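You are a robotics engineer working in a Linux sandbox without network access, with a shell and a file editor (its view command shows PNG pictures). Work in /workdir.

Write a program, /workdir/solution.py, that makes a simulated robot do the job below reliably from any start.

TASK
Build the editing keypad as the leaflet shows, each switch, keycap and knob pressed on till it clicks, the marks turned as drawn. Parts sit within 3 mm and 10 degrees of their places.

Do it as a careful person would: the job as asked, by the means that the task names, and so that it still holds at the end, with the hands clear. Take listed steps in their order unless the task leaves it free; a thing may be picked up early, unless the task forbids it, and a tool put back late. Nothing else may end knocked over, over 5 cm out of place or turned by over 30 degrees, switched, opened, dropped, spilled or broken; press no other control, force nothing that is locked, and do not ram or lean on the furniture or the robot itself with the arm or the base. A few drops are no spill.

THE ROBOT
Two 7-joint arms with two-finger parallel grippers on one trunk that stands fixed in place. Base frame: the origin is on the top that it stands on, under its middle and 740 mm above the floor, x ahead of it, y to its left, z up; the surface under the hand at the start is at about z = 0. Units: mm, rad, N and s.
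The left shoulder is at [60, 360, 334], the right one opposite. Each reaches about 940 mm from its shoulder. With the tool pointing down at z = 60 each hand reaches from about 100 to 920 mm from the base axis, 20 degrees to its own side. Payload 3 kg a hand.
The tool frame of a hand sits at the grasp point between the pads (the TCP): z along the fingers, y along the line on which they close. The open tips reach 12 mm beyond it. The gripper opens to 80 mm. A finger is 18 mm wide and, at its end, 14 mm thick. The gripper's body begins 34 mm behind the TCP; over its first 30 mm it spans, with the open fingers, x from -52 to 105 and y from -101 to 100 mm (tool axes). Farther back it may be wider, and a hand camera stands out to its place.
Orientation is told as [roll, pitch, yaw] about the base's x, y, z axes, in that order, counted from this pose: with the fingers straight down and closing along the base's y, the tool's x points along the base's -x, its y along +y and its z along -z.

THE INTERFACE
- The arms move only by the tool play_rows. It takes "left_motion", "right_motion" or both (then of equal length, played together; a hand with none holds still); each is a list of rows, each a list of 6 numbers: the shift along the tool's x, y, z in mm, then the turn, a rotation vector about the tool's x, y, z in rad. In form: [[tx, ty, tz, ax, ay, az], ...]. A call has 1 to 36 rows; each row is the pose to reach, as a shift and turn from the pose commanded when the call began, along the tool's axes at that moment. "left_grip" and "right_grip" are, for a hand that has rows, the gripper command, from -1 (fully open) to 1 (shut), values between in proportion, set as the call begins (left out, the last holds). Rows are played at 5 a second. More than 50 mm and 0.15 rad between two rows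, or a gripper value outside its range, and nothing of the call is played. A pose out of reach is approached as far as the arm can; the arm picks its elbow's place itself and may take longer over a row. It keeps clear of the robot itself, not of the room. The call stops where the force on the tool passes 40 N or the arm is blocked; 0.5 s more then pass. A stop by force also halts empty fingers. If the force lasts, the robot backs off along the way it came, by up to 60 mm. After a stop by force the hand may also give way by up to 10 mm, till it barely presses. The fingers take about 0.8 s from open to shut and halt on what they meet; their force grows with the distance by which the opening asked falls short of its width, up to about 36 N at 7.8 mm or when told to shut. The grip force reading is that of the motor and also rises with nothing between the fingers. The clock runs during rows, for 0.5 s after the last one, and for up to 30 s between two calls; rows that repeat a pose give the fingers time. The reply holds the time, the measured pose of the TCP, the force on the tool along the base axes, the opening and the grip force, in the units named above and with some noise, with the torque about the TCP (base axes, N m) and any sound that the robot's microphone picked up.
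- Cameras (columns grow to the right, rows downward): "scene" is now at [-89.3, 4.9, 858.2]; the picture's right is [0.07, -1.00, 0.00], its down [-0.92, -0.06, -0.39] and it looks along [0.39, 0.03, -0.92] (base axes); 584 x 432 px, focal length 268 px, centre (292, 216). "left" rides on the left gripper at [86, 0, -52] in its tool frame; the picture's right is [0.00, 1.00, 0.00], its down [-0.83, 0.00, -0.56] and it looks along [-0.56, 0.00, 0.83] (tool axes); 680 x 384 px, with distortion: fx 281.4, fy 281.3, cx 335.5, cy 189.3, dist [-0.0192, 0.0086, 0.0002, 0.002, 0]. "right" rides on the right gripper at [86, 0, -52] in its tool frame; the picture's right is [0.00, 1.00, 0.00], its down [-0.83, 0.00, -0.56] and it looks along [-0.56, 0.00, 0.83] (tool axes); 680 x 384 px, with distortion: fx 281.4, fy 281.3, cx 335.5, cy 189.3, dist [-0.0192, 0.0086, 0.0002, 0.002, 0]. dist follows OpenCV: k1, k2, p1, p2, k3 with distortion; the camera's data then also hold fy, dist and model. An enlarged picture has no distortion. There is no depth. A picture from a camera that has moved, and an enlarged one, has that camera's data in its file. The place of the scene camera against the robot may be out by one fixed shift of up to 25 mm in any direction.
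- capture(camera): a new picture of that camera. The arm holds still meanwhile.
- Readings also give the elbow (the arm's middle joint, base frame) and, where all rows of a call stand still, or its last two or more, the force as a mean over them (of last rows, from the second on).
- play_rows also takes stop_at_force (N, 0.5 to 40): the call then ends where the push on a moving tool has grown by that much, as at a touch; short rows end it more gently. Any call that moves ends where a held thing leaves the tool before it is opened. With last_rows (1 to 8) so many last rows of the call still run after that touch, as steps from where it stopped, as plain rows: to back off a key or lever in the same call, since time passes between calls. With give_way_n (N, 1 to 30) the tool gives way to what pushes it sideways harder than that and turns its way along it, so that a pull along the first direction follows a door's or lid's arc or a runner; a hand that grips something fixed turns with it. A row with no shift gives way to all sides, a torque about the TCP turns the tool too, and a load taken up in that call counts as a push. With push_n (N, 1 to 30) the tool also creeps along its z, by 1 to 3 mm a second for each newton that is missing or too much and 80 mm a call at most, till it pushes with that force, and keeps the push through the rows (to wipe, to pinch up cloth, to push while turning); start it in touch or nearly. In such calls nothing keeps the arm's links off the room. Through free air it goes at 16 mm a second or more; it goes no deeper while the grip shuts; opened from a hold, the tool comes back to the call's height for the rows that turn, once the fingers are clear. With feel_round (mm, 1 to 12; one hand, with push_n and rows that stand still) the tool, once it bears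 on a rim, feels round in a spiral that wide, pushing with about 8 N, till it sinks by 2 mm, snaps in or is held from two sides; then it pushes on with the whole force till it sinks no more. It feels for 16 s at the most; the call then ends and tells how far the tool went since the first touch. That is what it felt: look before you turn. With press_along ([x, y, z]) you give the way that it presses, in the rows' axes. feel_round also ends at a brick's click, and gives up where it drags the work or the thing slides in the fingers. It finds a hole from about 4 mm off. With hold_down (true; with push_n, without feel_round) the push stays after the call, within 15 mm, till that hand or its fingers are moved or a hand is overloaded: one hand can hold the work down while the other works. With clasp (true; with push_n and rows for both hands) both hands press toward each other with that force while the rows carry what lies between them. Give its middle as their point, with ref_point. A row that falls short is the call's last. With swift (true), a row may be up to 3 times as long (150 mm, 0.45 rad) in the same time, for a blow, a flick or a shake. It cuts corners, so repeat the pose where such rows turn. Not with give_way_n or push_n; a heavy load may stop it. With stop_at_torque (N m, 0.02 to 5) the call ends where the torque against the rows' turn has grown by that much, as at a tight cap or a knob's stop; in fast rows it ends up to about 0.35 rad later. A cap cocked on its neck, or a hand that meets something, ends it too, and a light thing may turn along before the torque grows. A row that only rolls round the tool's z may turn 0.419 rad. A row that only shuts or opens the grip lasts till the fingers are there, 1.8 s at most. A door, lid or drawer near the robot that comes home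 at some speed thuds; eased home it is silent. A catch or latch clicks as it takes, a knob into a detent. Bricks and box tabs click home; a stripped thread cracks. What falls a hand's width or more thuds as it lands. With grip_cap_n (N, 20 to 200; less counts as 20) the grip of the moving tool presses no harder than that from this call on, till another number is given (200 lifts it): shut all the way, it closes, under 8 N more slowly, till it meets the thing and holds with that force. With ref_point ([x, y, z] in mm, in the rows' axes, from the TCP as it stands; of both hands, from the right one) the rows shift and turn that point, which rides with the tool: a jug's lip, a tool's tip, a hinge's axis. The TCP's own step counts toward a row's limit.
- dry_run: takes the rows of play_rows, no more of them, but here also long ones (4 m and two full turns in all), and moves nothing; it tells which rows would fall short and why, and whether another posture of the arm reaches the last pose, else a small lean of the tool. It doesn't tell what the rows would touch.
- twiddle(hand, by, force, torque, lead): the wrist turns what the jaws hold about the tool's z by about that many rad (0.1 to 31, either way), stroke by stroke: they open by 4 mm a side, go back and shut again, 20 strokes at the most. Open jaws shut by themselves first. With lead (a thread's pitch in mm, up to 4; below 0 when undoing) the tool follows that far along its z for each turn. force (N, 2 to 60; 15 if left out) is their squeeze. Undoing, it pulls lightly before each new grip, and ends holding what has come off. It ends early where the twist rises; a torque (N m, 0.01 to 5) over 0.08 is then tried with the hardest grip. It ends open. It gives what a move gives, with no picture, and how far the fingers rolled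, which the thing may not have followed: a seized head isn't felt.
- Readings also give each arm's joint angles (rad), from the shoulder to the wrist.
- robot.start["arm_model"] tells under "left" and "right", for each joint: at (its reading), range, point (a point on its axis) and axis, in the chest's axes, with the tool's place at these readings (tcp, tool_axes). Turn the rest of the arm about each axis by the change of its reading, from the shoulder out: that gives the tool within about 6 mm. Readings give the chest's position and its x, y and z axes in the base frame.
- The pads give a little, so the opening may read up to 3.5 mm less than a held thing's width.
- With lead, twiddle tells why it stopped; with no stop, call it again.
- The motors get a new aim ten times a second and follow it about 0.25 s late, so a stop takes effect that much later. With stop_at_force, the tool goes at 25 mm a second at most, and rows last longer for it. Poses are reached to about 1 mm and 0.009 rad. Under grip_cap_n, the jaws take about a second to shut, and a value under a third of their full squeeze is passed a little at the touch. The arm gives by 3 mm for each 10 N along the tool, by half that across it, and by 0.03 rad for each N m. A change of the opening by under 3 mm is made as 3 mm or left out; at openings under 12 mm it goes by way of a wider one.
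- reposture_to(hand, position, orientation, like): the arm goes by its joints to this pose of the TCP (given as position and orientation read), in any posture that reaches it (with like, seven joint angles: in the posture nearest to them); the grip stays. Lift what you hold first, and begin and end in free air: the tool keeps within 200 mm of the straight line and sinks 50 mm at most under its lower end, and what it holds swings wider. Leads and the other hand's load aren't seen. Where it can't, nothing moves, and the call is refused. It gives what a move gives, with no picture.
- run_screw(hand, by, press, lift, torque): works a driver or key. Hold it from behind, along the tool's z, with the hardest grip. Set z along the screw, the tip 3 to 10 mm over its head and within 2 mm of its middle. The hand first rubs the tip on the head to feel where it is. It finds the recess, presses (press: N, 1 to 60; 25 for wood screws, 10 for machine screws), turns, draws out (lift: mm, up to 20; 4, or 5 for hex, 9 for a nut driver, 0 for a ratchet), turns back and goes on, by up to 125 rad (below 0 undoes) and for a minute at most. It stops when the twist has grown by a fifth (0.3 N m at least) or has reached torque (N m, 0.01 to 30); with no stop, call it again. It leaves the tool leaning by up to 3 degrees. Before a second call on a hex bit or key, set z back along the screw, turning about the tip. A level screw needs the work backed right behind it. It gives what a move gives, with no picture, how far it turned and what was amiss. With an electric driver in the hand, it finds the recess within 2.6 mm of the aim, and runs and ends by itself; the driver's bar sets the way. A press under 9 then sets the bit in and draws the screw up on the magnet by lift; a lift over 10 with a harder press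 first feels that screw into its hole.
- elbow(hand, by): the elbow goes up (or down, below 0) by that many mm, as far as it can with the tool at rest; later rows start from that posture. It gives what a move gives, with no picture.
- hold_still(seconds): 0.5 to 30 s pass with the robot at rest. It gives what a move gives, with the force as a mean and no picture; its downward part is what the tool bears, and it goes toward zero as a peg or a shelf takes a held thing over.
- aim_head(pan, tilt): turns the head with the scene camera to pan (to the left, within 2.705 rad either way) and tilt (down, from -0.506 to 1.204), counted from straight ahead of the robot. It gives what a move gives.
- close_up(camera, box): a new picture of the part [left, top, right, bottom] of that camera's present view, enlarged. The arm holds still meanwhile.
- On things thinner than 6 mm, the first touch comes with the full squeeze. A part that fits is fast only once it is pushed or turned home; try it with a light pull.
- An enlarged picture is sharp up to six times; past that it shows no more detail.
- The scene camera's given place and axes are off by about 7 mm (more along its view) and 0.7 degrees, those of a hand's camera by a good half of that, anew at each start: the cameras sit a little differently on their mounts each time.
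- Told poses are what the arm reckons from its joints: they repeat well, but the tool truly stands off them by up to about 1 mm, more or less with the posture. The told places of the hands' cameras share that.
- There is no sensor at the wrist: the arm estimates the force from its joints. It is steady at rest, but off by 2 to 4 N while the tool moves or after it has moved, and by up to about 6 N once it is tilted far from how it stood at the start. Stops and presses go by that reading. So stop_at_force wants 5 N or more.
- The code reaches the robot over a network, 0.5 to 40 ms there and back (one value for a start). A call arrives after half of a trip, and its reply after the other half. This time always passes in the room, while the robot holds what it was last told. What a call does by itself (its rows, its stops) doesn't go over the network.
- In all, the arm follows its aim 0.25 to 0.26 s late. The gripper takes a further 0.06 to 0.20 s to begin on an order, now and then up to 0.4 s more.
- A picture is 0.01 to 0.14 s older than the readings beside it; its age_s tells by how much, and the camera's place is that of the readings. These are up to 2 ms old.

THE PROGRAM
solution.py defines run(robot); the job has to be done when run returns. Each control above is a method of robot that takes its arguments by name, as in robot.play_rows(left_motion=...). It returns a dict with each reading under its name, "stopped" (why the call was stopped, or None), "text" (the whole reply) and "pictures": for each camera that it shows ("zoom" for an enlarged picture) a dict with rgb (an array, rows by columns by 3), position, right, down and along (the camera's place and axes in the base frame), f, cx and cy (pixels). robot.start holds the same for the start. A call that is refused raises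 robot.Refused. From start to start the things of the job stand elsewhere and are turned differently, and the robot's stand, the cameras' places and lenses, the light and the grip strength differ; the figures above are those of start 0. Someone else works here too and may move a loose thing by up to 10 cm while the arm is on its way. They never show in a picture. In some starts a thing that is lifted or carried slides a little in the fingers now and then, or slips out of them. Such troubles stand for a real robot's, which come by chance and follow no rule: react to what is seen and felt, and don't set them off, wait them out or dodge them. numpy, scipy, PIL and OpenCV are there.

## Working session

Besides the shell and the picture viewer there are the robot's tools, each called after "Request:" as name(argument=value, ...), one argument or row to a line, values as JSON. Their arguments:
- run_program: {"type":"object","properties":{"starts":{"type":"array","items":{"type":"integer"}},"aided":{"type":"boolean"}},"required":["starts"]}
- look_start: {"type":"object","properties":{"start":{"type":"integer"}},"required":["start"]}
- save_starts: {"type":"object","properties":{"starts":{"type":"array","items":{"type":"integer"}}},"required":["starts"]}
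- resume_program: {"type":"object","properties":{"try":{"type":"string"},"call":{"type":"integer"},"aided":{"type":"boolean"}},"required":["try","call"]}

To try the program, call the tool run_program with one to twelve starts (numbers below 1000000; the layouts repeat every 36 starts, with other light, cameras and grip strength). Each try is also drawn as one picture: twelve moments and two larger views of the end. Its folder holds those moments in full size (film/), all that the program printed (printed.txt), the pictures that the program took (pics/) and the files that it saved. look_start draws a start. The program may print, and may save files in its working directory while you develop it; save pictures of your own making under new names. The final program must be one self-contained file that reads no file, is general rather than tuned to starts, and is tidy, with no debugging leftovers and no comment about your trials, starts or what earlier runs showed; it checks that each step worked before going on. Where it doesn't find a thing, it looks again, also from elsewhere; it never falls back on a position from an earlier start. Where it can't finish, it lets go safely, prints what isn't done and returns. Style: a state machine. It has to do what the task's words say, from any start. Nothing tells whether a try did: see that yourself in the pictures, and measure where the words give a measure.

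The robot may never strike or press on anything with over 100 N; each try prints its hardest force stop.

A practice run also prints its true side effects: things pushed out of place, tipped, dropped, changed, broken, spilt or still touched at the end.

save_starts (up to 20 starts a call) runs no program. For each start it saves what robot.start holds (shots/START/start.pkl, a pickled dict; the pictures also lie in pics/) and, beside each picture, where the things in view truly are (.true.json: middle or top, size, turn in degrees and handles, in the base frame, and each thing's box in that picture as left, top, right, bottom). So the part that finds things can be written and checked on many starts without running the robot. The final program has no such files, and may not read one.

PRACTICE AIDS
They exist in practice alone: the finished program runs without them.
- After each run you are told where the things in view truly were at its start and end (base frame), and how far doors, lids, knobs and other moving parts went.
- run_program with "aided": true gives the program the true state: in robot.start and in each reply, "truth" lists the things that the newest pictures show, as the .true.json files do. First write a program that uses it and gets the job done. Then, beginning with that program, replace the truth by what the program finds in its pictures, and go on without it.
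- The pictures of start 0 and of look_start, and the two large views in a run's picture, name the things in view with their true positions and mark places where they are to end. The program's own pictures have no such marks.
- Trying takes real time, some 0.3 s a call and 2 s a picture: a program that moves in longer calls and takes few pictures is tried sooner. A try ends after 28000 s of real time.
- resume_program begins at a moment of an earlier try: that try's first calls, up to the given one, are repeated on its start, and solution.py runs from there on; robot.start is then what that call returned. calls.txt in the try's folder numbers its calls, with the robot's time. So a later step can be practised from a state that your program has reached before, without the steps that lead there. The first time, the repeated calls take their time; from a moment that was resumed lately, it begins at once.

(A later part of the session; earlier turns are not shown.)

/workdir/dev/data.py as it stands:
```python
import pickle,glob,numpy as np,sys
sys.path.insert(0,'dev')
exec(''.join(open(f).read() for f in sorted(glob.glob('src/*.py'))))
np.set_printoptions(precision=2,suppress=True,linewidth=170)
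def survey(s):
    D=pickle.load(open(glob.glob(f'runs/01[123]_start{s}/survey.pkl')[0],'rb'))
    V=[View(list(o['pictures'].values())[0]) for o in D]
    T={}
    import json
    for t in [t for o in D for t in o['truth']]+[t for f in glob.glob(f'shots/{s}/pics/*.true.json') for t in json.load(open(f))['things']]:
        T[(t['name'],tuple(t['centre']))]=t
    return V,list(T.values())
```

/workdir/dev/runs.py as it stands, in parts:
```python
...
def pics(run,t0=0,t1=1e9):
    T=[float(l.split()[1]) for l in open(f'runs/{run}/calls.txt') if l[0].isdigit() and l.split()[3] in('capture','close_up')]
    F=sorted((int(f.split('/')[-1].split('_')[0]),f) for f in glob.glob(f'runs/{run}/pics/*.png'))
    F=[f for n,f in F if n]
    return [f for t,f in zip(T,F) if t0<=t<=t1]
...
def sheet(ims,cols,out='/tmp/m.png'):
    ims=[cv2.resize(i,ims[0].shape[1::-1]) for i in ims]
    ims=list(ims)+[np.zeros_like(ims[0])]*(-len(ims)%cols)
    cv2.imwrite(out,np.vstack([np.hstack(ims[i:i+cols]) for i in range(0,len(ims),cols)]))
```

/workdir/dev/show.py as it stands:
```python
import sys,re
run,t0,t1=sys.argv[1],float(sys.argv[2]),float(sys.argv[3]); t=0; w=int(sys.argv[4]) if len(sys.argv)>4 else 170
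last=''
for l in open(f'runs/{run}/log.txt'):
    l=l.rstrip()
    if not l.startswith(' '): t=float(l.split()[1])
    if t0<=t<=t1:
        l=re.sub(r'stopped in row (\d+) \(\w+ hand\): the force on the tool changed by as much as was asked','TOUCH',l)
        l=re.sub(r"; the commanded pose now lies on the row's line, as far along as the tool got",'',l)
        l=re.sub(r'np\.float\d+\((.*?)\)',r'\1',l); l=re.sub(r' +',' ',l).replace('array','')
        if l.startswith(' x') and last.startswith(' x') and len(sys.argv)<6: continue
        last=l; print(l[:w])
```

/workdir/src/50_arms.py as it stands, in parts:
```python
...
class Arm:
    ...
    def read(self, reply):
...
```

```bash
cd /workdir && python dev/show.py 034_start155 823 1100 230 | head -90
```

```text
check 823.10
 after [ 0.56 -0.56 -0. ] -0.14 1.00
choose 823.10
 JOB left blue keycap [ 416.21 -258.32 13.3 4.39 0. ] -> blue keycap [ 210.78 -124.09 48.31 4.69 0. ] 1
approach 823.10
 seen [-0.25 -2.04 -0. ] 0.98
take 825.60
 creep [0.54 0.17 0.4 ] [ 0. 0. -0.13]
 gripped 3.00 17.10
carry 831.70
aim 835.90
 held [ 0.76 -0.55 -0.24] [0.16 0.06 0.05] 1.00 1.00 [ 0.09 -0.55 16.06]
 case [189.13 -76.8 0.02] 88.37 [ 0.26 0.02 -0.08]
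 . left 837.00 stopped in row 2 (left hand): the held thing left the tool; the commanded pose is now the measured one None [ 211.7 -123.5 60.4] [-1.3 0.1 -0.1] 0.00
mishap 837.00
 MISHAP 0.00 [ 211.7 -123.6 60.5]
choose 838.90
search 838.90
 case [189.05 -76.37 0.11] 88.49 [-0.08 0.43 0.09]
 suspects []
 suspects [(0.57, 211, -124, 36), (0.09, 183, -155, 34), (0.07, 347, -107, 8), (0.07, 179, -63, 34), (0.06, 179, -115, 34), (0.06, 247, -171, 8)]
 odd 0.051793892
 odd 0.075937316
 x left [ 211.05 -124.06 121.67 -3.17 0.15] 1 row 5, 6 (row 5: the arm would meet the robot's body; short by 0.0 mm and 1.501 rad; another posture of the arm reaches the last pose)
 odd 0.050399758
 examined [ 211.05 -124.06 36.67] [ 226.05 -145.06 51.67] [('blue keycap', ([ 216.82, -136.95, 45.27]), 32.0, 55, 0.4)]
 x left [ 189.05 -101.37 124.11 0.22 0.15] 1 row 5, 6 (row 5: joint 7 at its end (1 is at the shoulder); short by 1.0 mm and 0.314 rad; another posture of the arm reaches the last pose)
 suspects [(0.64, 211, -123, 37), (0.57, 210, -123, 37), (0.45, 211, -123, 37), (0.21, 197, -84, 34), (0.15, 101, -20, 8), (0.15, 105, -16, 8)]
 odd 0.084564336
 odd 0.016281847
 x left [197.05 -84.37 119. -3.17 0.15] 1 row 5, 6 (row 5: the arm would meet the robot's body; short by 0.0 mm and 1.449 rad; another posture of the arm reaches the last pose)
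 odd 0.0243523
 examined [197.05 -84.37 34. ] [185.05 -78.37 28. ] [('blue keycap', ([177.26, -71.74, 28.1 ]), 17.7, 89, 0.38)]
 odd 0.15918612
 odd 0.14545828
 odd 0.080530316
 examined [101.05 -20.37 8. ] [101.05 -17.37 -1. ] [('blue keycap', ([ 95.92, -11.93, 5.2 ]), -1.2, 6, 0.5)]
 case [188.97 -76.3 0.67] 88.44 [-0.07 0.07 0.55]
 parts [('orang', 73, -183), ('knob', 240, -259), ('purpl', 362, -117), ('red k', 506, -220), ('knob', 381, -12), ('yello', 427, 22), ('pink ', 463, -93), ('white', 449, -157)] ['blue keycap']
 suspects [(0.51, 210, -123, 37), (0.2, 317, 250, 8), (0.2, 317, 249, 8), (0.15, 154, 404, 8), (0.15, 156, -410, 8), (0.15, 159, -406, 8)]
 odd 0.22386815
 odd 0.1888102
 odd 0.18719682
 examined [317.45 250.01 8. ] [320.45 253.01 -1. ] [('blue keycap', ([316.89, 247.64, 3.7 ]), -8.8, 65, 0.26)]
 odd 0.015188636
 odd 0.012773314
 odd 0.06440596
 examined [154.43 404.19 8. ] [157.43 386.19 20. ] [('blue keycap', ([160.1 , 395.01, 17.73]), 4.7, 82, 0.23)]
 x left [ 231.43 -335.14 93. -0.65 0.15] 1 row 3, 4 (row 3: the arm would meet the other arm; short by 49.0 mm and 0.087 rad; no clear posture reaches the last pose from here; it does with the
 odd 0.00882259
 odd 0.0056175785
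 odd 0.0076522944
 examined [ 156.43 -410.14 8. ] [ 165.43 -431.14 2. ] [('blue keycap', ([ 174.57, -421.25, 5.09]), -7.4, 86, 0.26)]
 x right [245. 350. 135. 0.56 0.15] 1 row 3, 4 (row 3: the arm would meet the other arm; short by 50.0 mm and 0.087 rad; no clear posture reaches the last pose from here; it does with the
 suspects [(0.07, 100, 444, 8), (0.05, 152, 352, 8)]
 suspects [(0.57, 210, -123, 36), (0.13, 102, -20, 8), (0.11, 282, 20, 8), (0.11, 138, -164, 34), (0.1, 230, -168, 34), (0.1, 102, 16, 8)]
 suspects [(0.57, 210, -123, 36), (0.11, 222, -214, 8), (0.08, 230, -190, 8), (0.05, 250, -142, 8), (0.05, 66, -270, 8), (0.04, 250, -210, 8)]
 suspects [(0.1, 289, 20, 8), (0.09, 365, -16, 8), (0.06, 249, 12, 8), (0.05, 437, -152, 8), (0.04, 445, -96, 8), (0.04, 373, -148, 8)]
 suspects [(0.12, 245, -174, 8), (0.05, 349, -290, 8), (0.04, 441, -182, 8), (0.04, 225, -134, 34)]
 suspects [(0.39, -48, 4, 8), (0.24, 44, 20, 8), (0.23, -80, 16, 8), (0.17, 116, -52, 8), (0.15, 108, -156, 8), (0.14, 92, -60, 8)]
 odd 0.24891679
 odd 0.30771768
 examined [-48. 4. 8.] [-66. -8. 14.] [('blue keycap', ([-70.44, 1.27, 8.38]), -3.6, 68, 0.48)]
 odd 0.17322163
 odd 0.06275373
 x left [ 94. -55. 93. -1.62 0.6 ] 1 row 3, 4 (row 3: the arm would meet the other arm; short by 15.0 mm and 0.087 rad; no clear posture reaches the last pose from here; it does with the
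 odd 0.15227693
 examined [44. 20. 8.] [29. 41. 11.] [('blue keycap', ([28.51, 35.06, 1.57]), -8.5, 112, 0.4)]
 odd 0.15452802
 odd 0.13464195
 x left [116. -52. 93. -3.34 -0.2 ] 3 row 7, 8, 9, 10 (row 7: the arm would meet the robot's body; short by 0.0 mm and 0.977 rad; another posture of the arm reaches the last pose)
 odd 0.08889133
 examined [116. -52. 8.] [119. -67. -7.] [('blue keycap', ([127.77, -71.17, 1.49]), -7.7, 130, 0.47)]
 x left [ 108. -156. 93. -1.48 0.15] 1 row 3, 4 (row 3: the arm would meet the other arm; short by 21.0 mm and 0.105 rad; no clear posture reaches the last pose from here; it does with the
 odd 0.1344234
 x left [ 108. -156. 93. -3.38 0.15] 3 row 7, 8, 9, 10 (row 7: joint 7 at its end (1 is at the shoulder); short by 0.0 mm and 0.803 rad; another posture of the arm reaches the last pose)
 odd 0.035670973
 odd 0.029897815
 examined [ 108. -156. 8.] [ 123. -159. 2.] [('blue keycap', ([ 131.08, -158.29, 4.2 ]), -6.4, 92, 0.52)]
 suspects [(0.11, 102, 22, 8), (0.11, 238, 14, 34), (0.1, 142, 14, 34), (0.1, 282, 26, 8), (0.07, 250, 22, 8), (0.07, 134, 22, 8)]
 suspects [(0.13, -28, -294, 8), (0.11, -20, -318, 8), (0.11, 84, -162, 8), (0.08, 52, -270, 8), (0.07, 120, -158, 8), (0.05, 116, -234, 8)]
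 suspects [(0.14, 317, 134, 8), (0.1, 289, 26, 8), (0.09, 249, 14, 8), (0.06, 413, 18, 8), (0.04, 377, 6, 8)]
 suspects [(0.11, 86, -448, 8), (0.08, 250, -272, 8), (0.06, 290, -356, 8)]
 suspects [(0.29, -68, -6, 8), (0.16, 64, 26, 8), (0.14, 52, 2, 8), (0.13, -80, 46, 8), (0.11, 68, -18, 8), (0.1, 16, 46, 8)]
 odd 0.06721825
 odd 0.05612187
 x left [330. 0. 200. 0. 0.] 1 row 5, 6 (row 5: joint 2, 7 at its end (1 is at the shoulder); short by 8.0 mm and 0.785 rad; another posture of the arm reaches the last pose)
 odd 0.28297657
 examined [64. 26. 8.] [55. 26. 2.] [('blue keycap', ([64.22, 18.44, 1.12]), -9.1, 80, 0.46)]
 suspects [(0.05, 396, -20, 8), (0.04, 372, -108, 8)]Exception ignored on flushing sys.stdout:
BrokenPipeError: [Errno 32] Broken pipe
```

```bash
cd /workdir && cat src/45_fallen.py src/20_kit.py; ls runs/034_start155
```

```text
# ---------------------------------------------------------------- finding fallen parts

def edge_field(image, faint):
    """For each pixel, how clear an edge it lies on, and that times the cosine and sine of twice the edge's angle.
    Edges with the slope `faint` count half."""
    logs = cv2.GaussianBlur(np.log(image + 20), (0, 0), 0.8)
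    dx, dy = (cv2.Sobel(logs, -1, *way, scale=0.125) for way in ((1, 0), (0, 1)))
    field = np.stack([dx * dx + dy * dy, dx * dx - dy * dy, 2 * dx * dy], -1).sum(2)
    return field / (field[..., :1] + faint ** 2)


class Oddness:
    """Where a view shows edges of all directions close together that none of the known (solid, pose) pairs,
    grown by `slack` mm, accounts for."""

    DENSITY = 1.2

    def __init__(self, view, centre, half, known, slack):
        self.view, self.centre = view, centre
        image, seen = view.flatten(Pose(centre), half, self.DENSITY)
        self.middle = (np.array(seen.shape) - 1) / 2
        y, x = (np.indices(seen.shape).reshape(2, -1) - self.middle[:, None]) / self.DENSITY
        covered = view.hidden(view.along_rays(centre + np.c_[x, y, 0 * x], 0), known + view.screens, slack)
        field = edge_field(image, 0.12) * (seen & ~covered.reshape(seen.shape))[..., None]
        field = cv2.GaussianBlur(field, (0, 0), 7 * self.DENSITY, borderType=cv2.BORDER_CONSTANT)
        self.map = field[..., 0] - np.hypot(field[..., 1], field[..., 2])

    def at(self, points):
        offsets = (self.view.along_rays(points, self.centre[2]) - self.centre)[:, 1::-1]
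        return ndimage.map_coordinates(self.map, (offsets * self.DENSITY + self.middle).T, order=1)


def attitudes(turned):
    """Rotations that cover, to about 10 degrees, all the ways in which a part can lie."""
    heights = np.linspace(1, -1, 160)
    spins = [0] if turned else np.arange(6) * QUARTER / 6
    return [Rotation.from_euler("ZYZ", (2.4 * k, np.arccos(z), spin)).as_matrix()
            for k, z in enumerate(heights) for spin in spins]


class Silhouettes:
    """Scores, in one view, the outlines of a shape at many small shifts from a point."""

    DENSITY, SPAN, HALF = 1.5, 18, 42

    def __init__(self, view, point, shifts):
        ray = point - view.camera.p
        self.distance = np.linalg.norm(ray)
        across = np.cross(view.camera.R[:, 1], ray)
        across /= np.linalg.norm(across)
        self.plane = Pose(point, np.c_[across, np.cross(ray, across) / self.distance, ray / self.distance])
        image, seen = view.flatten(self.plane, self.HALF / self.DENSITY, self.DENSITY)
        field = edge_field(image, 0.045)[..., 1:] * seen[..., None]
        self.windows = np.lib.stride_tricks.sliding_window_view(field, (2 * self.SPAN + 1,) * 2, (0, 1))
        self.moves = np.clip(np.round(self.project(shifts)).astype(int) + self.SPAN, 0, 2 * self.SPAN)

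    def project(self, offsets):
        local = offsets @ self.plane.R
        return self.DENSITY * local[:, :2] / (1 + local[:, 2:] / self.distance)

    def scores(self, clouds):
        """For each shift, how well the outlines of these clouds of points (counted from the point) lie on edges."""
        total, length = 0.0, 0.0
        for cloud in clouds:
            hull = cv2.convexHull(self.project(cloud).astype(np.float32))[:, 0] @ (1, 1j)
            hull = np.r_[hull, hull[0]]
            run = np.r_[0, np.cumsum(np.abs(np.diff(hull)))]
            outline = np.interp(np.linspace(0, run[-1], int(run[-1] / 3) + 2), run, hull)
            sides, middles = np.diff(outline), (outline[1:] + outline[:-1]) / 2
            doubled = -sides ** 2 / np.abs(sides)
            columns, rows = np.round([middles.real, middles.imag]).astype(int) + self.HALF - self.SPAN
            total += np.tensordot(np.c_[doubled.real, doubled.imag].astype(np.float32), self.windows[rows, columns])
            length += run[-1]
        return total[self.moves[:, 1], self.moves[:, 0]] / length


def find_fallen(views, point, middles, kind):
    """The part of this kind, however it lies, that best fits several close views of a point.
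    Its middle is at one of `middles`."""
    shape, shifts = kind.blank, middles - point
    judges, guesses = [Silhouettes(view, point, shifts) for view in views], []
    for axes in attitudes(shape.turned):
        clouds = [(solid.points - kind.middle) @ axes.T for solid in shape.solids]
        scores = sum(judge.scores(clouds) for judge in judges)
        guesses.append((scores.max(), Pose(point + shifts[scores.argmax()] - axes @ kind.middle, axes)))
    parts = []
    for _, guess in sorted(guesses, key=lambda guess: -guess[0])[:16]:
        pose, edges = fit(views, shape, guess, np.array([3, 3, 3, 0.3, 0.3, 0.3]), (1.8, 1.2, 0.8, 0.5))
        parts.append(Part(kind, pose, np.mean([edge.support(pose) for edge in edges] or [0])))
    return max(parts, key=lambda part: part.score)
# ---------------------------------------------------------------- the kit

DARKER, LIGHTER, TEALER, ANY = np.full(3, -0.58), np.full(3, 0.58), np.array([-0.95, -0.2, -0.2]), np.zeros(3)


class Shape:
    """What a camera sees of a thing: convex solids; flat marks, each a counter-clockwise outline with
    the way the colour changes on entering it (`contrast` is that for the solids); and covers, solids that
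    only hide what lies behind them. A shape that is `turned` looks the same from all round its z axis."""

    def __init__(self, solids=(), marks=(), covers=(), spacing=0.5, contrast=ANY, turned=False):
        self.solids, self.marks, self.covers = list(solids), list(marks), list(covers)
        self.spacing, self.contrast, self.turned = spacing, contrast, turned


class Kind:
    """A kind of part: its shape, the turn after which it looks the same, and the colours of body and mark."""

    def __init__(self, name, group, shape, period, colours):
        self.name, self.group, self.shape, self.period = name, group, shape, period
        self.colours = np.array(colours, float)
        self.face, self.top, self.width, self.tips = SIZES[group]
        self.points, self.middle = np.vstack([solid.points for solid in shape.solids]), self.top / 2 * UP
        self.blank = shape if group == "switch" else Shape(shape.solids, [UNDERSIDES[group]], turned=shape.turned)
        self.body = prism(square(self.width / 2) if period else disc(self.width / 2, 16), 0, self.top)


# Heights over the underside of a part's marked face and its top, its width, and where the finger tips hold it.
SIZES = {"switch": (12.0, 15.7, 15.7, 3.3), "keycap": (10.8, 10.8, 18.3, 0.8), "knob": (17.8, 17.8, 22.4, 4.0)}
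UNDERSIDES = {"keycap": (at_height(square(2.2)[::-1], 0), DARKER), "knob": (at_height(disc(3.2, 12)[::-1], 0), DARKER)}
WHITE, INK = (255, 255, 255), (45, 43, 43)


def keycap(name, colours, quarters, *marks):
    skirt = rounded(9.15, 1.2)
    body = Solid((skirt, 0), (skirt, 3.35), (rounded(7.6, 1.8), 10), (rounded(6.8, 1.3), 10.5))
    contrast = LIGHTER if colours[1] is WHITE else DARKER
    shape = Shape([body], [(at_height(np.array(mark, float), 10.8), contrast) for mark in marks])
    return Kind(name + " keycap", "keycap", shape, quarters * QUARTER, colours)


ARROWS = [np.array([(x, -3.22), (x + 4.93, 0), (x, 3.22)]) for x in (-4.93, 0)]
PLUS = [np.array([(4.45, -1.14), (4.45, 1.14), (1.14, 1.14)]) @ turn((0, 0, k * QUARTER))[:2, :2].T for k in range(4)]
# The keycaps in the leaflet's order, with their marks as drawn when the shafts are on the right.
KEYCAPS = [
    keycap("white", ((226, 228, 227), INK), 4, *[-arrow for arrow in ARROWS]),
    keycap("green", ((76, 148, 91), WHITE), 4, [(-3.2, -4.3), (4.5, 0), (-3.2, 4.3)]),
    keycap("yellow", ((231, 197, 72), INK), 2, rectangle(1, 3.35, -3.85, 3.85), rectangle(-3.35, -1, -3.85, 3.85)),
    keycap("black", ((52, 54, 56), WHITE), 1, square(3.43)),
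    keycap("purple", ((116, 86, 157), WHITE), 4, *ARROWS),
    keycap("red", ((180, 62, 60), WHITE), 1, disc(3.93)),
    keycap("blue", ((60, 108, 183), WHITE), 1, np.vstack(PLUS)),
    keycap("pink", ((229, 150, 174), INK), 2, rectangle(-4.4, 4.4, -1.12, 1.12)),
    keycap("orange", ((218, 126, 61), INK), 1, disc(4.55, 4)),
]
SWITCH = Kind("switch", "switch", Shape(
    [Solid((rounded(5.4, 0.4), 0), (rounded(6.9, 0.5), 1.75), (rounded(6.9, 0.5), 5.22)),
     Solid(*[(rounded(half, 0.7), z) for half, z in ((7.85, 5.22), (7.85, 6.25), (7.04, 10.3), (5.67, 11.9))]),
     prism(rectangle(-2.03, 2.03, -0.66, 0.66), 11.9, 15.7), prism(rectangle(-0.66, 0.66, -2.03, 2.03), 11.9, 15.7)],
    [(at_height(square(3.44), 11.95), TEALER)]), QUARTER, ((190, 200, 201), (40, 135, 128)))
KNOB = Kind("knob", "knob", Shape(
    [Solid((disc(10.55), 0), (disc(11.1), 1.5), (disc(11.1), 16), (disc(10.15), 17.8))], contrast=DARKER, turned=True),
    None, ((45, 47, 52), (45, 47, 52)))
KINDS = [SWITCH, KNOB] + KEYCAPS

# The case's frame lies on the table under its middle, x toward the shafts, y toward the longer row.
CASE_HALF = np.array([94.8, 52.4])
PLATE_Z, SHAFT_Z, SOCKET_PITCH = 24.0, 38.0, 25.0
SOCKETS = np.array([(-71.75 + SOCKET_PITCH * i, y) for y, count in ((21, 5), (-23, 4)) for i in range(count)], float)
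SHAFTS = np.array([(67.25, 21), (67.25, -23)])
SOCKET_HALF = 7.13
CASE_RIM = rectangle(-CASE_HALF[0], CASE_HALF[0], -CASE_HALF[1], CASE_HALF[1])
CASE_BODY = prism(CASE_RIM, 0, PLATE_Z)
KEYPAD_BODY = prism(CASE_RIM * 1.04, 0, 45)  # with room for all that goes on the case
CASE_WALLS = [prism(np.vstack([square(0.2) + CASE_RIM[k - end] for end in (0, 1)]), 0, PLATE_Z) for k in range(4)]
CASE_DETAILS = [prism(outline, PLATE_Z - 0.5, PLATE_Z) for outline in (
    *(square(SOCKET_HALF) + spot for spot in SOCKETS),
    *(square(2.5) + screw for screw in rectangle(-89, 89, -46.5, 46.5)),
    rectangle(-76, -37, -47, -40.5))]  # the maker's name
SHAFT_BODIES = [Solid((disc(6.2, 8) + spot, PLATE_Z), (disc(3.2, 8) + spot, SHAFT_Z)) for spot in SHAFTS]


class Slot:
    """The place of one part on the case. `rim` and `seat` are the heights of the part's underside
    when it first meets what it goes on, and when it has clicked home."""

    def __init__(self, name, kind, spot, rim, seat):
        self.name, self.kind, self.rim, self.home = name, kind, rim, Pose((*spot, seat))
        half = kind.width / 2 - 0.3
        self.cover = Solid((square(half) + spot, PLATE_Z), (square(half - 1.5) + spot, seat + kind.face - 0.6))
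        self.filled = False


def make_slots():
    """The leaflet's steps: all switches, then all keycaps, then the knobs."""
    return ([Slot(f"switch {i + 1}", SWITCH, spot, PLATE_Z, 19.15) for i, spot in enumerate(SOCKETS)]
            + [Slot(kind.name, kind, spot, 34.9, 31.2) for kind, spot in zip(KEYCAPS, SOCKETS)]
            + [Slot(f"knob {i + 1}", KNOB, spot, SHAFT_Z, 26.2) for i, spot in enumerate(SHAFTS)])


def case_shape(slots):
    """The case with the parts that are on it so far."""
    marks = [(at_height(CASE_RIM, PLATE_Z), ANY)]
    for spot, switch, cap in zip(SOCKETS, slots, slots[len(SOCKETS):]):
        top = cap if cap.filled else switch
        if top.filled:
            marks += [(top.home(outline), contrast) for outline, contrast in top.kind.shape.marks]
        else:
            marks.append((at_height(square(SOCKET_HALF) + spot, PLATE_Z), DARKER))
    return Shape([], marks, [slot.cover for slot in slots if slot.filled], spacing=1.2)


# The leaflet's frame lies on the table at the middle of its foot, x toward its back, where the wall is.
LEAFLET_HALF, LEAFLET_LEAN, LEAFLET_DEPTH, LEAFLET_HEIGHT = 210.0, 152.0, 192.0, 265.0
LEAFLET_RIM = np.array([(0, 1, 0), (0, -1, 0), (1, -1, 1), (1, 1, 1)]) * (LEAFLET_LEAN, LEAFLET_HALF, LEAFLET_HEIGHT)
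LEAFLET = Shape([], [(LEAFLET_RIM, LIGHTER)], spacing=8.0)
LEAFLET_BODY = Solid((rectangle(0, LEAFLET_DEPTH + 30, -LEAFLET_HALF, LEAFLET_HALF), 0),
                     (rectangle(LEAFLET_LEAN, LEAFLET_DEPTH + 30, -LEAFLET_HALF, LEAFLET_HALF), LEAFLET_HEIGHT))
calls.txt
film
film.png
log.txt
pics
printed.txt
solution.py
```

```bash
cd /workdir && cat > /tmp/a.py <<'E'
exec(open('/workdir/dev/runs.py').read())
P=pics('034_start155',838,900)
print(P)
sheet([cv2.imread(f) for f in P[:6]],2)
E
python /tmp/a.py; cat runs/034_start155/printed.txt | tail -5; ls runs/034_start155/film; cat src/40_finding.py
```

```text
['runs/034_start155/pics/843_zoom.png', 'runs/034_start155/pics/846_zoom.png', 'runs/034_start155/pics/849_zoom.png', 'runs/034_start155/pics/852_zoom.png', 'runs/034_start155/pics/860_zoom.png', 'runs/034_start155/pics/863_zoom.png', 'runs/034_start155/pics/866_zoom.png', 'runs/034_start155/pics/873_zoom.png', 'runs/034_start155/pics/877_zoom.png', 'runs/034_start155/pics/880_zoom.png', 'runs/034_start155/pics/888_zoom.png', 'runs/034_start155/pics/891_zoom.png', 'runs/034_start155/pics/894_zoom.png', 'runs/034_start155/pics/897_zoom.png']
Not done: white keycap, yellow keycap, purple keycap, red keycap, blue keycap, pink keycap, orange keycap, knob 1, knob 2
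00_0s.png
01_67s.png
02_142s.png
03_223s.png
04_429s.png
05_664s.png
06_903s.png
07_1239s.png
08_1643s.png
09_1925s.png
10_2258s.png
11_2585s.png


# ---------------------------------------------------------------- finding things

TABLE_AREA = np.array([(-100.0, -660.0), (680.0, 760.0)])  # where there may be table
TABLE_WIDTH = 1225.0


class Part:
    """A loose part as last seen."""

    def __init__(self, kind, pose, score):
        self.kind, self.pose, self.score = kind, pose, score
        self.middle, self.bottom = pose(kind.middle), pose(kind.points)[:, 2].min()
        self.standing = bool(pose.R[2, 2] > 0.98 and self.bottom < 3)  # upright on the table


class MarkBank:
    """The marks of all kinds at all turns, as small pictures to compare with."""

    DENSITY, HALF, LEVEL = 1.5, 10, 11.0

    def __init__(self):
        size = 2 * self.HALF + 1
        self.window = np.hypot(*(np.mgrid[:size, :size] - self.HALF)) <= 6.2 * self.DENSITY
        self.entries = [(kind, yaw) for kind in KINDS if kind.shape.marks
                        for yaw in np.arange(0, kind.period - 0.01, np.radians(10))]
        masks = []
        for kind, yaw in self.entries:
            mask = np.zeros((8 * size, 8 * size), np.uint8)
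            for outline, _ in kind.shape.marks:
                corners = 8 * (Pose.flat(0, 0, 0, yaw)(outline)[:, :2] * self.DENSITY + self.HALF) + 3.5
                cv2.fillPoly(mask, [np.round(16 * corners).astype(np.int32)], 255, shift=4)
            mask = cv2.resize(mask, (size, size), interpolation=cv2.INTER_AREA) / np.float32(255)
            masks.append(cv2.GaussianBlur(mask, (0, 0), 0.6)[self.window])
        self.shares = np.mean(masks, 1)
        self.masks = np.array(masks) - self.shares[:, None]
        self.power = (self.masks ** 2).sum(1)
        blurred = np.array([(1, 0), (0.15, 0.85)])
        self.colours = np.log(np.array([blurred @ kind.colours for kind, _ in self.entries]) + 45)

    def scan(self, image, seen):
        """Rows of (score, column, row, entry), best first, wherever a mark and its colours match."""
        kernel = self.window.astype(np.float32) / self.window.sum()
        mean = cv2.filter2D(image, -1, kernel)
        spread = (cv2.filter2D(image ** 2, -1, kernel) - mean ** 2).sum(2)
        whole = cv2.erode(seen.astype(np.uint8), np.ones(kernel.shape, np.uint8), borderValue=0) > 0
        spots = np.argwhere((spread > (0.2 * mean.mean(2) + 2) ** 2) & whole)
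        windows = np.lib.stride_tricks.sliding_window_view(image, kernel.shape, (0, 1))
        hits = [np.zeros((0, 4))]
        for rows, columns in (spots[k:k + 3000].T for k in range(0, len(spots), 3000)):
            values = windows[rows - self.HALF, columns - self.HALF][..., self.window]
            steps = (values.reshape(-1, values.shape[2]) @ self.masks.T / self.power).reshape(len(rows), 3, -1)
            explained = (steps ** 2).sum(1) * self.power / ((spread[rows, columns, None] + 60) * self.window.sum())
            spot, entry = np.nonzero(explained > 0.45)
            step = steps[spot, :, entry]
            body = mean[rows[spot], columns[spot]] - step * self.shares[entry, None]
            odd = np.log(np.maximum(np.stack([body, body + step], 1), 0) + 45) - self.colours[entry]
            hue = odd - odd.mean(2, keepdims=True)
            mismatch = (((odd[:, 0] - odd[:, 1]).mean(1) / 0.9) ** 2 + (hue[:, 0] ** 2).sum(1) / 0.55 ** 2
                        + ((hue[:, 0] - hue[:, 1]) ** 2).sum(1) / 0.7 ** 2)
            hits.append(np.c_[explained[spot, entry] * np.exp(-mismatch), columns[spot], rows[spot], entry])
        hits = np.vstack(hits)
        hits = hits[hits[:, 0] > 0.45]
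        return hits[np.argsort(-hits[:, 0])]


MARKS = MarkBank()


def find_parts(view, centre, half):
    """The parts that stand upright on the table within `half` of `centre`."""
    image, seen = view.flatten(Pose((*centre[:2], MARKS.LEVEL)), np.add(half, 16), MARKS.DENSITY)
    middle = (np.array(image.shape[1::-1]) - 1) / 2
    parts = []

    def add(kind, pixel, height, yaws, reaches):
        seen_at = np.r_[centre[:2] + (pixel - middle) / MARKS.DENSITY, MARKS.LEVEL]
        x, y, _ = view.on_level(view.project(seen_at), height)
        fits = [fit([view], kind.shape, Pose.flat(x, y, 0, yaw), reaches=reaches) for yaw in yaws]
        parts.append(max((Part(kind, pose, likeness(kind, pose, edges)) for pose, edges in fits),
                         key=lambda part: part.score))

    hits = MARKS.scan(image, seen)
    while len(hits):
        distances = np.linalg.norm(hits[:, 1:3] - hits[0, 1:3], axis=1) / MARKS.DENSITY
        kind, yaws = MARKS.entries[int(hits[0, 3])][0], []
        for entry in hits[(distances < 2) & (hits[:, 0] > 0.88 * hits[0, 0]), 3]:
            rival, yaw = MARKS.entries[int(entry)]
            if rival is kind and all(abs(wrap(yaw - other, kind.period)) > 0.3 for other in yaws):
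                yaws.append(yaw)
        add(kind, hits[0, 1:3], kind.face, yaws[:5], (1.2, 0.6, 0.5))
        hits = hits[distances > 12]
    grey = np.log(image.mean(2) + 10)
    darkness = cv2.GaussianBlur(grey, (0, 0), 20 * MARKS.DENSITY) - cv2.GaussianBlur(grey, (0, 0), 6 * MARKS.DENSITY)
    for row, column in np.argwhere((darkness == cv2.dilate(darkness, np.ones((31, 31)))) & (darkness > 0.15) & seen):
        patch = cv2.getRectSubPix(image, (17, 17), (float(column), float(row)))
        if np.ptp(np.median(patch, (0, 1))) < 30 and np.percentile(patch, 95) < 2 * np.median(patch) + 25:
            add(KNOB, np.array([column, row]), KNOB.top / 2, [0.0], (7, 4, 2, 1))
    return distinct([part for part in parts if borne_out(part, view)])


def borne_out(part, view):
    """Whether a view shows the whole of a fitted part, and as clearly as it should from that far."""
    least = 0.78 if part.kind.shape.marks and view.scale(part.middle) > 3 else 0.62
    return part.score > least and view.inside(view.project(part.pose(part.kind.points))).all()


def likeness(kind, pose, edges):
    """From 0 to 1, how well the pictures bear out a fitted part."""
    outline = agreement(edges, pose, False)
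    return (outline + agreement(edges, pose)) / 2 if kind.shape.marks else outline


def distinct(parts):
    kept = []
    for part in sorted(parts, key=lambda part: -part.score):
        if all(np.linalg.norm(part.pose.p[:2] - other.pose.p[:2]) > 13 for other in kept):
            kept.append(part)
    return kept


def footprint(view, z=0.0):
    """Middle and half size of the piece of table that a view shows."""
    corners = view.on_level(rectangle(0, view.size[0], 0, view.size[1]), z)[:, :2]
    low, high = np.maximum(corners.min(0), TABLE_AREA[0]), np.minimum(corners.max(0), TABLE_AREA[1])
    return (low + high) / 2, np.maximum((high - low) / 2, 1)


def find_edge(view):
    """How far to the side the table's right edge lies: where the colour changes all along a line."""
    image, seen = view.flatten(Pose((220, -550, 0)), (330, 180), 0.25)
    logs = cv2.GaussianBlur(np.log(image + 20), (0, 0), 1.0)
    tint = logs - 0.7 * logs.mean(2, keepdims=True)
    steps = np.minimum(np.linalg.norm(tint[4:] - tint[:-4], axis=2), 0.15) * seen[4:] * seen[:-4]
    return -722.0 + 4 * steps.mean(1).argmax()


def find_leaflet(view):
    """The pose of the leaflet: the board whose foot and lower sides best part white paper from its surroundings."""
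    slope = np.array([LEAFLET_LEAN, 0, LEAFLET_HEIGHT]) / np.hypot(LEAFLET_LEAN, LEAFLET_HEIGHT)
    foot = [np.array([0, y, 0]) for y in np.linspace(-200, 200, 15)]
    sides = [up * slope + (0, side * LEAFLET_HALF, 0) for side in (-1, 1) for up in np.linspace(10, 130, 7)]
    inward = 6 * np.array([slope] * len(foot) + [(0, -np.sign(point[1]), 0) for point in sides])
    white = np.log(cv2.GaussianBlur(view.image.min(2), (0, 0), 0.7) + 10)
    places = np.mgrid[280:720:6, -300:500:8, 0:1].reshape(3, -1).T
    best = (0.1, None)
    for yaw in np.radians(np.arange(-12, 13, 2.0)):
        inner, outer = (view.sample(view.project(places[:, None] + Pose.flat(0, 0, 0, yaw)(foot + sides + k * inward)),
                                    white) for k in (1, -1))
        scores = np.clip(inner - outer, -0.1, 0.3).mean(1)
        if scores.max() > best[0]:
            best = (scores.max(), Pose.flat(*places[scores.argmax()], yaw))
    if best[1] is None:
        return None
    return fit([view], LEAFLET, best[1], np.array([10, 10, 1e-3, 1e-5, 1e-5, 0.05]), (8, 5))[0]


def guess_case(view, centre, half, count=3):
    """Likely poses of the case: where the picture is busy at its rim and slots, and plain between them."""
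    density, margin = 0.6, 125
    image, seen = view.flatten(Pose((*centre[:2], PLATE_Z + 2)), np.add(half, margin), density)
    logs = cv2.GaussianBlur(np.log(image + 25), (0, 0), 1.0)
    slope = np.sqrt(sum(cv2.Sobel(logs, -1, *way, scale=0.125) ** 2 for way in ((1, 0), (0, 1))).sum(2))
    busy = np.where(seen, np.clip(slope / 0.06, 0.2, 1), 0.4).astype(np.float32)
    size = round(margin * density)
    grid = np.stack([*np.meshgrid(*[np.arange(-size, size + 1) / density] * 2), np.zeros((2 * size + 1,) * 2)], -1)
    rim = (np.abs(grid[..., :2]) - CASE_HALF).max(2)
    slot = np.minimum(np.abs(grid[..., None, :2] - SOCKETS).max(3).min(2) - 9.5,
                      np.linalg.norm(grid[..., None, :2] - SHAFTS, axis=3).min(2) - 7)
    pattern = np.zeros(rim.shape, np.float32)
    for area, weight in ((np.abs(rim) < 2.5, 1), (slot < 0, 1.5), ((rim < -5) & (slot > 2), -2.5)):
        pattern[area] = weight / area.sum()
    guesses = []
    for degrees in range(0, 360, 3):
        turned = cv2.warpAffine(pattern, cv2.getRotationMatrix2D((size, size), -degrees, 1), pattern.shape)
        scores = cv2.matchTemplate(busy, turned, cv2.TM_CCORR)
        _, score, _, at = cv2.minMaxLoc(scores)
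        x, y = centre[:2] + (at - (np.array(scores.shape[::-1]) - 1) / 2) / density
        guesses.append((score, Pose.flat(x, y, 0, np.radians(degrees))))
    kept = []
    for _, pose in sorted(guesses, key=lambda guess: -guess[0]):
        if all(np.linalg.norm(pose.p - other.p) > 20 or abs(wrap(pose.yaw - other.yaw)) > 0.3 for other in kept):
            kept.append(pose)
    return kept[:count]


def shows_sockets(view, case):
    """Whether a view takes in all the sockets of a case at this pose."""
    sockets = case(at_height(SOCKETS, PLATE_Z))
    return np.all(view.inside(view.project(sockets), 7 * view.scale(case.p)) & ~view.hidden(sockets, view.screens))


def fit_case(view, shape, guesses, height=1.0, tilt=0.002):
    """The best fit of the case from these guesses, or None if the picture bears none of them out.
    `height` and `tilt` are how far off the view's idea of the table may be."""
    def better(best, guess):
        if best[0] > 0.88:
            return best
        pose, _ = fit([view], shape, guess, np.array([8, 8, height, 1e-5, 1e-5, 0.05]), (5, 2.5, 1.2))
        pose, edges = fit([view], shape, pose, np.array([2, 2, height, tilt, tilt, 0.02]), (0.8, 0.5))
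        score = min(agreement(edges, pose), 1.3 * agreement(edges, pose, False) + 0.1)
        return (score, pose) if score > best[0] + 0.05 else best

    best = functools.reduce(better, guesses, (0.5, None))
    # The rows of sockets also match fairly well when they are off by one. It takes a view of their ends to tell.
    shifted = [best[1] @ Pose((way * SOCKET_PITCH, 0, 0)) for way in (-1, 1) if best[1]]
    if all(shows_sockets(view, case) for case in shifted):
        best = functools.reduce(better, shifted, best)
    return best[1]


def calibrate(sightings, shape, case, leeway):
    """Refines together a camera's fix and the case's pose, from (view, pose at which it shows the case) pairs.
    `leeway` is how far the six coordinates of the one, then the other, may be off. Returns both, or None if
    the views don't come to agree. Their cameras are corrected in place."""
    views, poses = zip(*sightings)
    state = np.zeros(12)
    for reach, tolerance in ((0.6, 30), (1.5, 0.7), (0.6, 0.3)):
        edges = [Edges(view, shape, pose) for view, pose in zip(views, poses)]
        for edge, pose in zip(edges, poses):
            edge.measure(pose, reach)

        def misses(trial):
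            for view in views:
                view.camera = view.told.nudged(trial[:6])
            miss = np.concatenate([np.sqrt(edge.weights) * edge.misses(case.nudged(trial[6:])) for edge in edges])
            return np.r_[miss / (1 + (miss / tolerance) ** 2) ** 0.4, 3 * trial / leeway]

        state = least_squares(misses, state, x_scale=leeway, max_nfev=15).x
        misses(state)
        poses = [case.nudged(state[6:])] * len(views)
    agreed = np.mean([agreement([edge], poses[0]) for edge in edges])
    log("    agreed", [round(agreement([edge], poses[0]), 2) for edge in edges])  #DBG
    return (state[:6], poses[0]) if agreed > 0.55 else None
```

View /tmp/m.png

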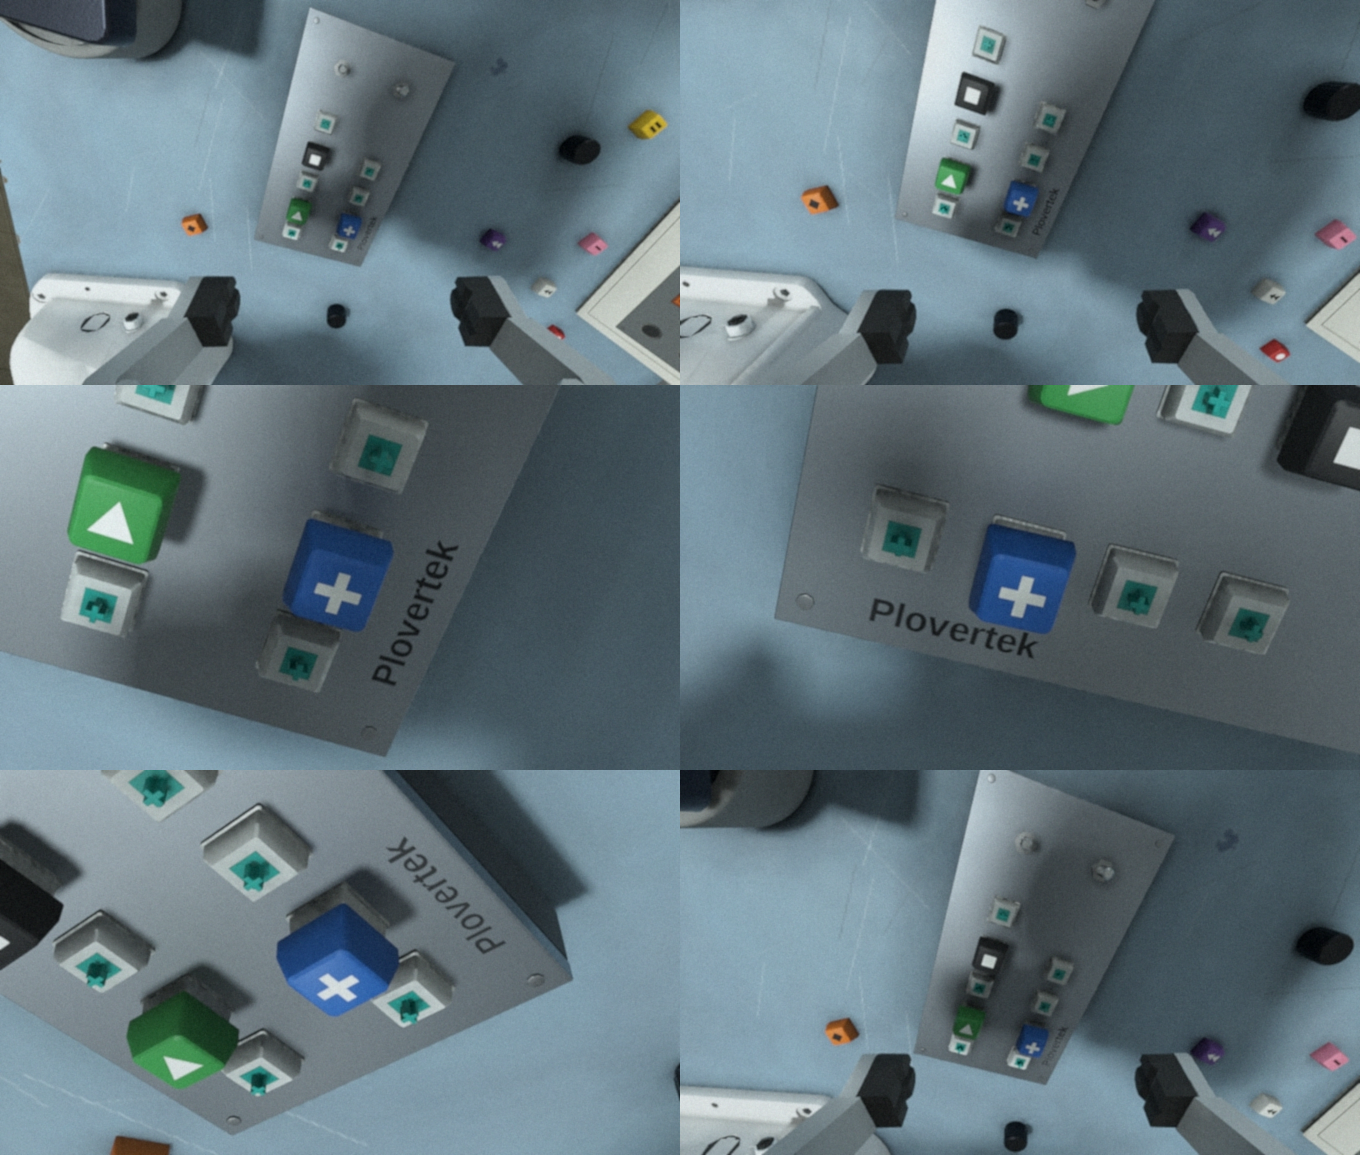

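```bash
cd /workdir && for s in 157 156 163; do python dev/brief.py "runs/034_start$s" odd | cut -c1-250; done; python dev/show.py 034_start162 840 1600 200 | grep -v '^ odd\|^ x ' | awk 'NR<=14 || NR>=95' | cut -c1-190 | tail -45
```

```text
== runs/034_start157
 <find_case> <survey>
47 r case(223,86)>Non <slide> z-0.6 w49.6
133 x6 r swit(350,190)>s2 z-0.4 w14.4 h1.3,-0.5/0.8 T0.1 C0.1 C0.3 C3.2 <!!> H-0.7* a0.1/0.9
176 r swit(312,328)>s3 z0.2 w14.4 h1.1,-1.1/1.0 T0.7 C0.9 <!!> C2.8 H-0.7* a0.2/0.8
238 r swit(220,339,-0.3)>Non z-0.1 w14.4
304 r swit(183,314,-0.5)>Non z0.0 w14.4
333 r swit(319,-35)>s6 z-0.3 w14.4 <DROP> <search> S S E[sw z0.6 t126 0.89]
365 x10 r swit(276,15,-0.5)>Non z-0.1 w14.8
442 x1 r swit(-8,167,0.8)>Non z0.4 w14.8
516 r swit(47,122,-0.3)>Non z-0.1 w14.6 <ASTRAY>
586 r swit(408,252,-0.3)>Non z0.1 w14.6
653 r yell(283,-121)>yel <!!> z0.1 w17.2 h2.0,-0.1/1.0 T2.3 P5.8* a0.6/1.0
777 r purp(376,83)>Non z0.1 w17.2
823 r pink(35,-182,0.6)>Non z1.8 w0.0 <lose> <search> S
853 r pink(26,-204,0.8)>Non z-0.3 w17.6
877 r pink(299,-91)>pin z-0.3 w17.2 h-0.4,-0.1/0.2 <ASIDE>
924 r whit(97,-170,-0.5)>Non z1.0 w17.0
981 r blac(144,-115,-0.3)>Non z-0.4 w17.2
1034 r knob(311,199)>k1 z0.4 w21.2 h1.6,-0.0/1.0 h1.6,0.0/0.9 h1.6,0.0/1.0 h1.6,0.0/0.9 <ASIDE>
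1093 r knob(112,-19,-0.3)>Non z-0.1 w20.4 <ASIDE>
1122 x8 r knob(253,-40)>k1 z-0.2 w21.2 h1.1,0.1/1.0 h1.1,0.1/1.0 h1.0,0.2/1.0 h1.0,0.2/1.0 <ASIDE> <ASTRAY> <ASTRAY> <ASTRAY>
1165 x9 r knob(299,-71)>Non z-0.2 w21.2 <ASTRAY> <ASTRAY>
1324 x10 r knob(339,-110)>Non z0.1 w21.2 <ASTRAY> <ASTRAY>
1479 x10 r knob(300,-69)>Non z-0.3 w21.2 <ASTRAY>
1636 x10 r knob(260,-30)>Non z-0.2 w21.2 <!!>
1791 x3 l knob(301,-70)>Non z0.2 w21.2 end 1931.00
== runs/034_start156
 <!!> <find_case> <ASTRAY> <survey> <search> S <search> S S
133 x33 l blue(270,114)>Non z-0.5 w17.1
162 l yell(258,158)>Non z-0.6 w17.1
193 l swit(264,237,-0.3)>Non z-0.1 w14.7
233 x2 r case(114,132)>Non <slide> z0.0 w49.7
262 r case(171,105)>Non <slide> z0.3 w49.7
310 x3 r swit(273,368)>s1 z0.6 w14.7 <ASIDE>
426 r swit(326,87)>s3 <GONE> <lose> <search> S E[sw z-5.2 t128 0.17] S
458 x10 r swit(322,308)>s3 z-0.3 w14.7 h0.7,-0.8/1.0 T0.4 C0.6 <!!> C2.7 H-0.5* a0.6/0.8
556 l swit(84,474,0.9)>Non z0.3 w13.3
670 l swit(190,403,0.8)>Non z0.2 w14.7
776 r swit(210,329,-0.3)>Non z-0.3 w14.7
872 l swit(224,456,-0.5)>Non z0.1 w14.7
973 r blue(290,40)>Non z-0.2 w17.1
1010 r swit(280,68)>Non z-0.3 w14.7
1036 r blue(378,-201)>Non z-0.2 w17.1
1091 r case(214,62)>Non <slide> z0.1 w49.7
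1106 r case(228,62)>Non <slide> z-0.1 w49.7
1140 r swit(440,-181)>s9 z-0.1 w14.7 h1.2,-0.1/1.0 T0.2 C0.5 <!!> C2.9 H0.1* a0.2/0.8
1400 x8 r oran(6,91,0.6)>Non z0.2 w17.1
1456 x2 l pink(38,-117,0.3)>Non z-0.4 w17.1
1519 r whit(397,-143)>Non z0.6 w17.1
1572 r knob(350,191)>k1 z0.5 w21.3 h-0.5,0.0/1.0 h-0.5,0.0/1.0 h-0.4,-0.0/1.0 h-0.4,0.0/1.0 <ASIDE>
1615 r knob(289,-30)>k1 z0.4 w21.3 h0.6,0.2/1.0 h0.5,0.2/1.0 h0.3,0.6/1.0 h0.3,0.6/1.0 <ASIDE>
1671 r knob(296,234)>Non z-0.3 w21.3
1695 l knob(289,-31)>k1 z0.0 w21.3 h0.5,-0.2/1.0 T1.8 P15.9* a2.7/0.8 <finish> end 1729.00
== runs/034_start163
 <find_case> <survey> <search> S
91 l swit(429,207)>s4 z0.0 w14.3 h1.2,-0.9/1.0 T0.2 C0.3 C0.3 <!!> C3.0 H-0.9* a3.3/1.0
198 x5 l swit(145,474,0.8)>Non z0.1 w14.5
284 l swit(357,415)>Non z-0.5 w14.3
364 l swit(445,318)>Non z-0.3 w14.5
441 l swit(427,447)>Non z0.4 w14.5
529 l swit(475,526)>Non z-0.5 w14.3
609 r purp(374,209)>Non z-0.6 w17.0
635 r yell(383,131)>Non z-0.2 w17.0
662 r case(292,105)>Non <slide> z0.2 w49.7
685 r swit(175,296,-0.5)>Non z0.5 w14.3
929 r whit(456,71)>whi z0.0 w17.0 <ASIDE>
952 x16 l whit(390,-40)>Non z-0.3 w17.0
1032 l blue(170,226,-0.5)>Non <!!> z-0.8 w16.8 <ASIDE>
1122 l knob(230,328,-0.5)>Non z2.3 w20.9
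1159 x4 l knob(399,303)>k2 z0.0 w20.9 h0.7,0.6/1.0 T1.6 P2.0 C3.1 P12.7* a1.4/0.9 <finish> end 1193.20
approach 850.50
 seen [-0.5 0.4 -0. ] 0.98
take 852.40
 creep [ 0.21 -0.59 -0.3 ] [ 0.23 0.06 -0.22]
 gripped -0.40 14.50
carry 857.70
 . right 861.40 stopped in row 10 (right hand): the held thing left the tool; the commanded pose is now the measured one None [164.3 108.4 69.2] [ 0.1 2.2 -0.4] 0.00
mishap 861.40
 MISHAP 0.00 [164.2 108.4 69.2]
choose 863.20
search 863.20
 case [194.55 149.11 -0.95] 25.49 [-0.59 -0.64 -0.12]
 suspects []
 suspects [(0.3, 136, 20, 8), (0.11, 304, -3, 8), (0.09, 156, 56, 8), (0.09, 244, 24, 8), (0.09, 216, 28, 8), (0.08, 300, 108, 8)]
```

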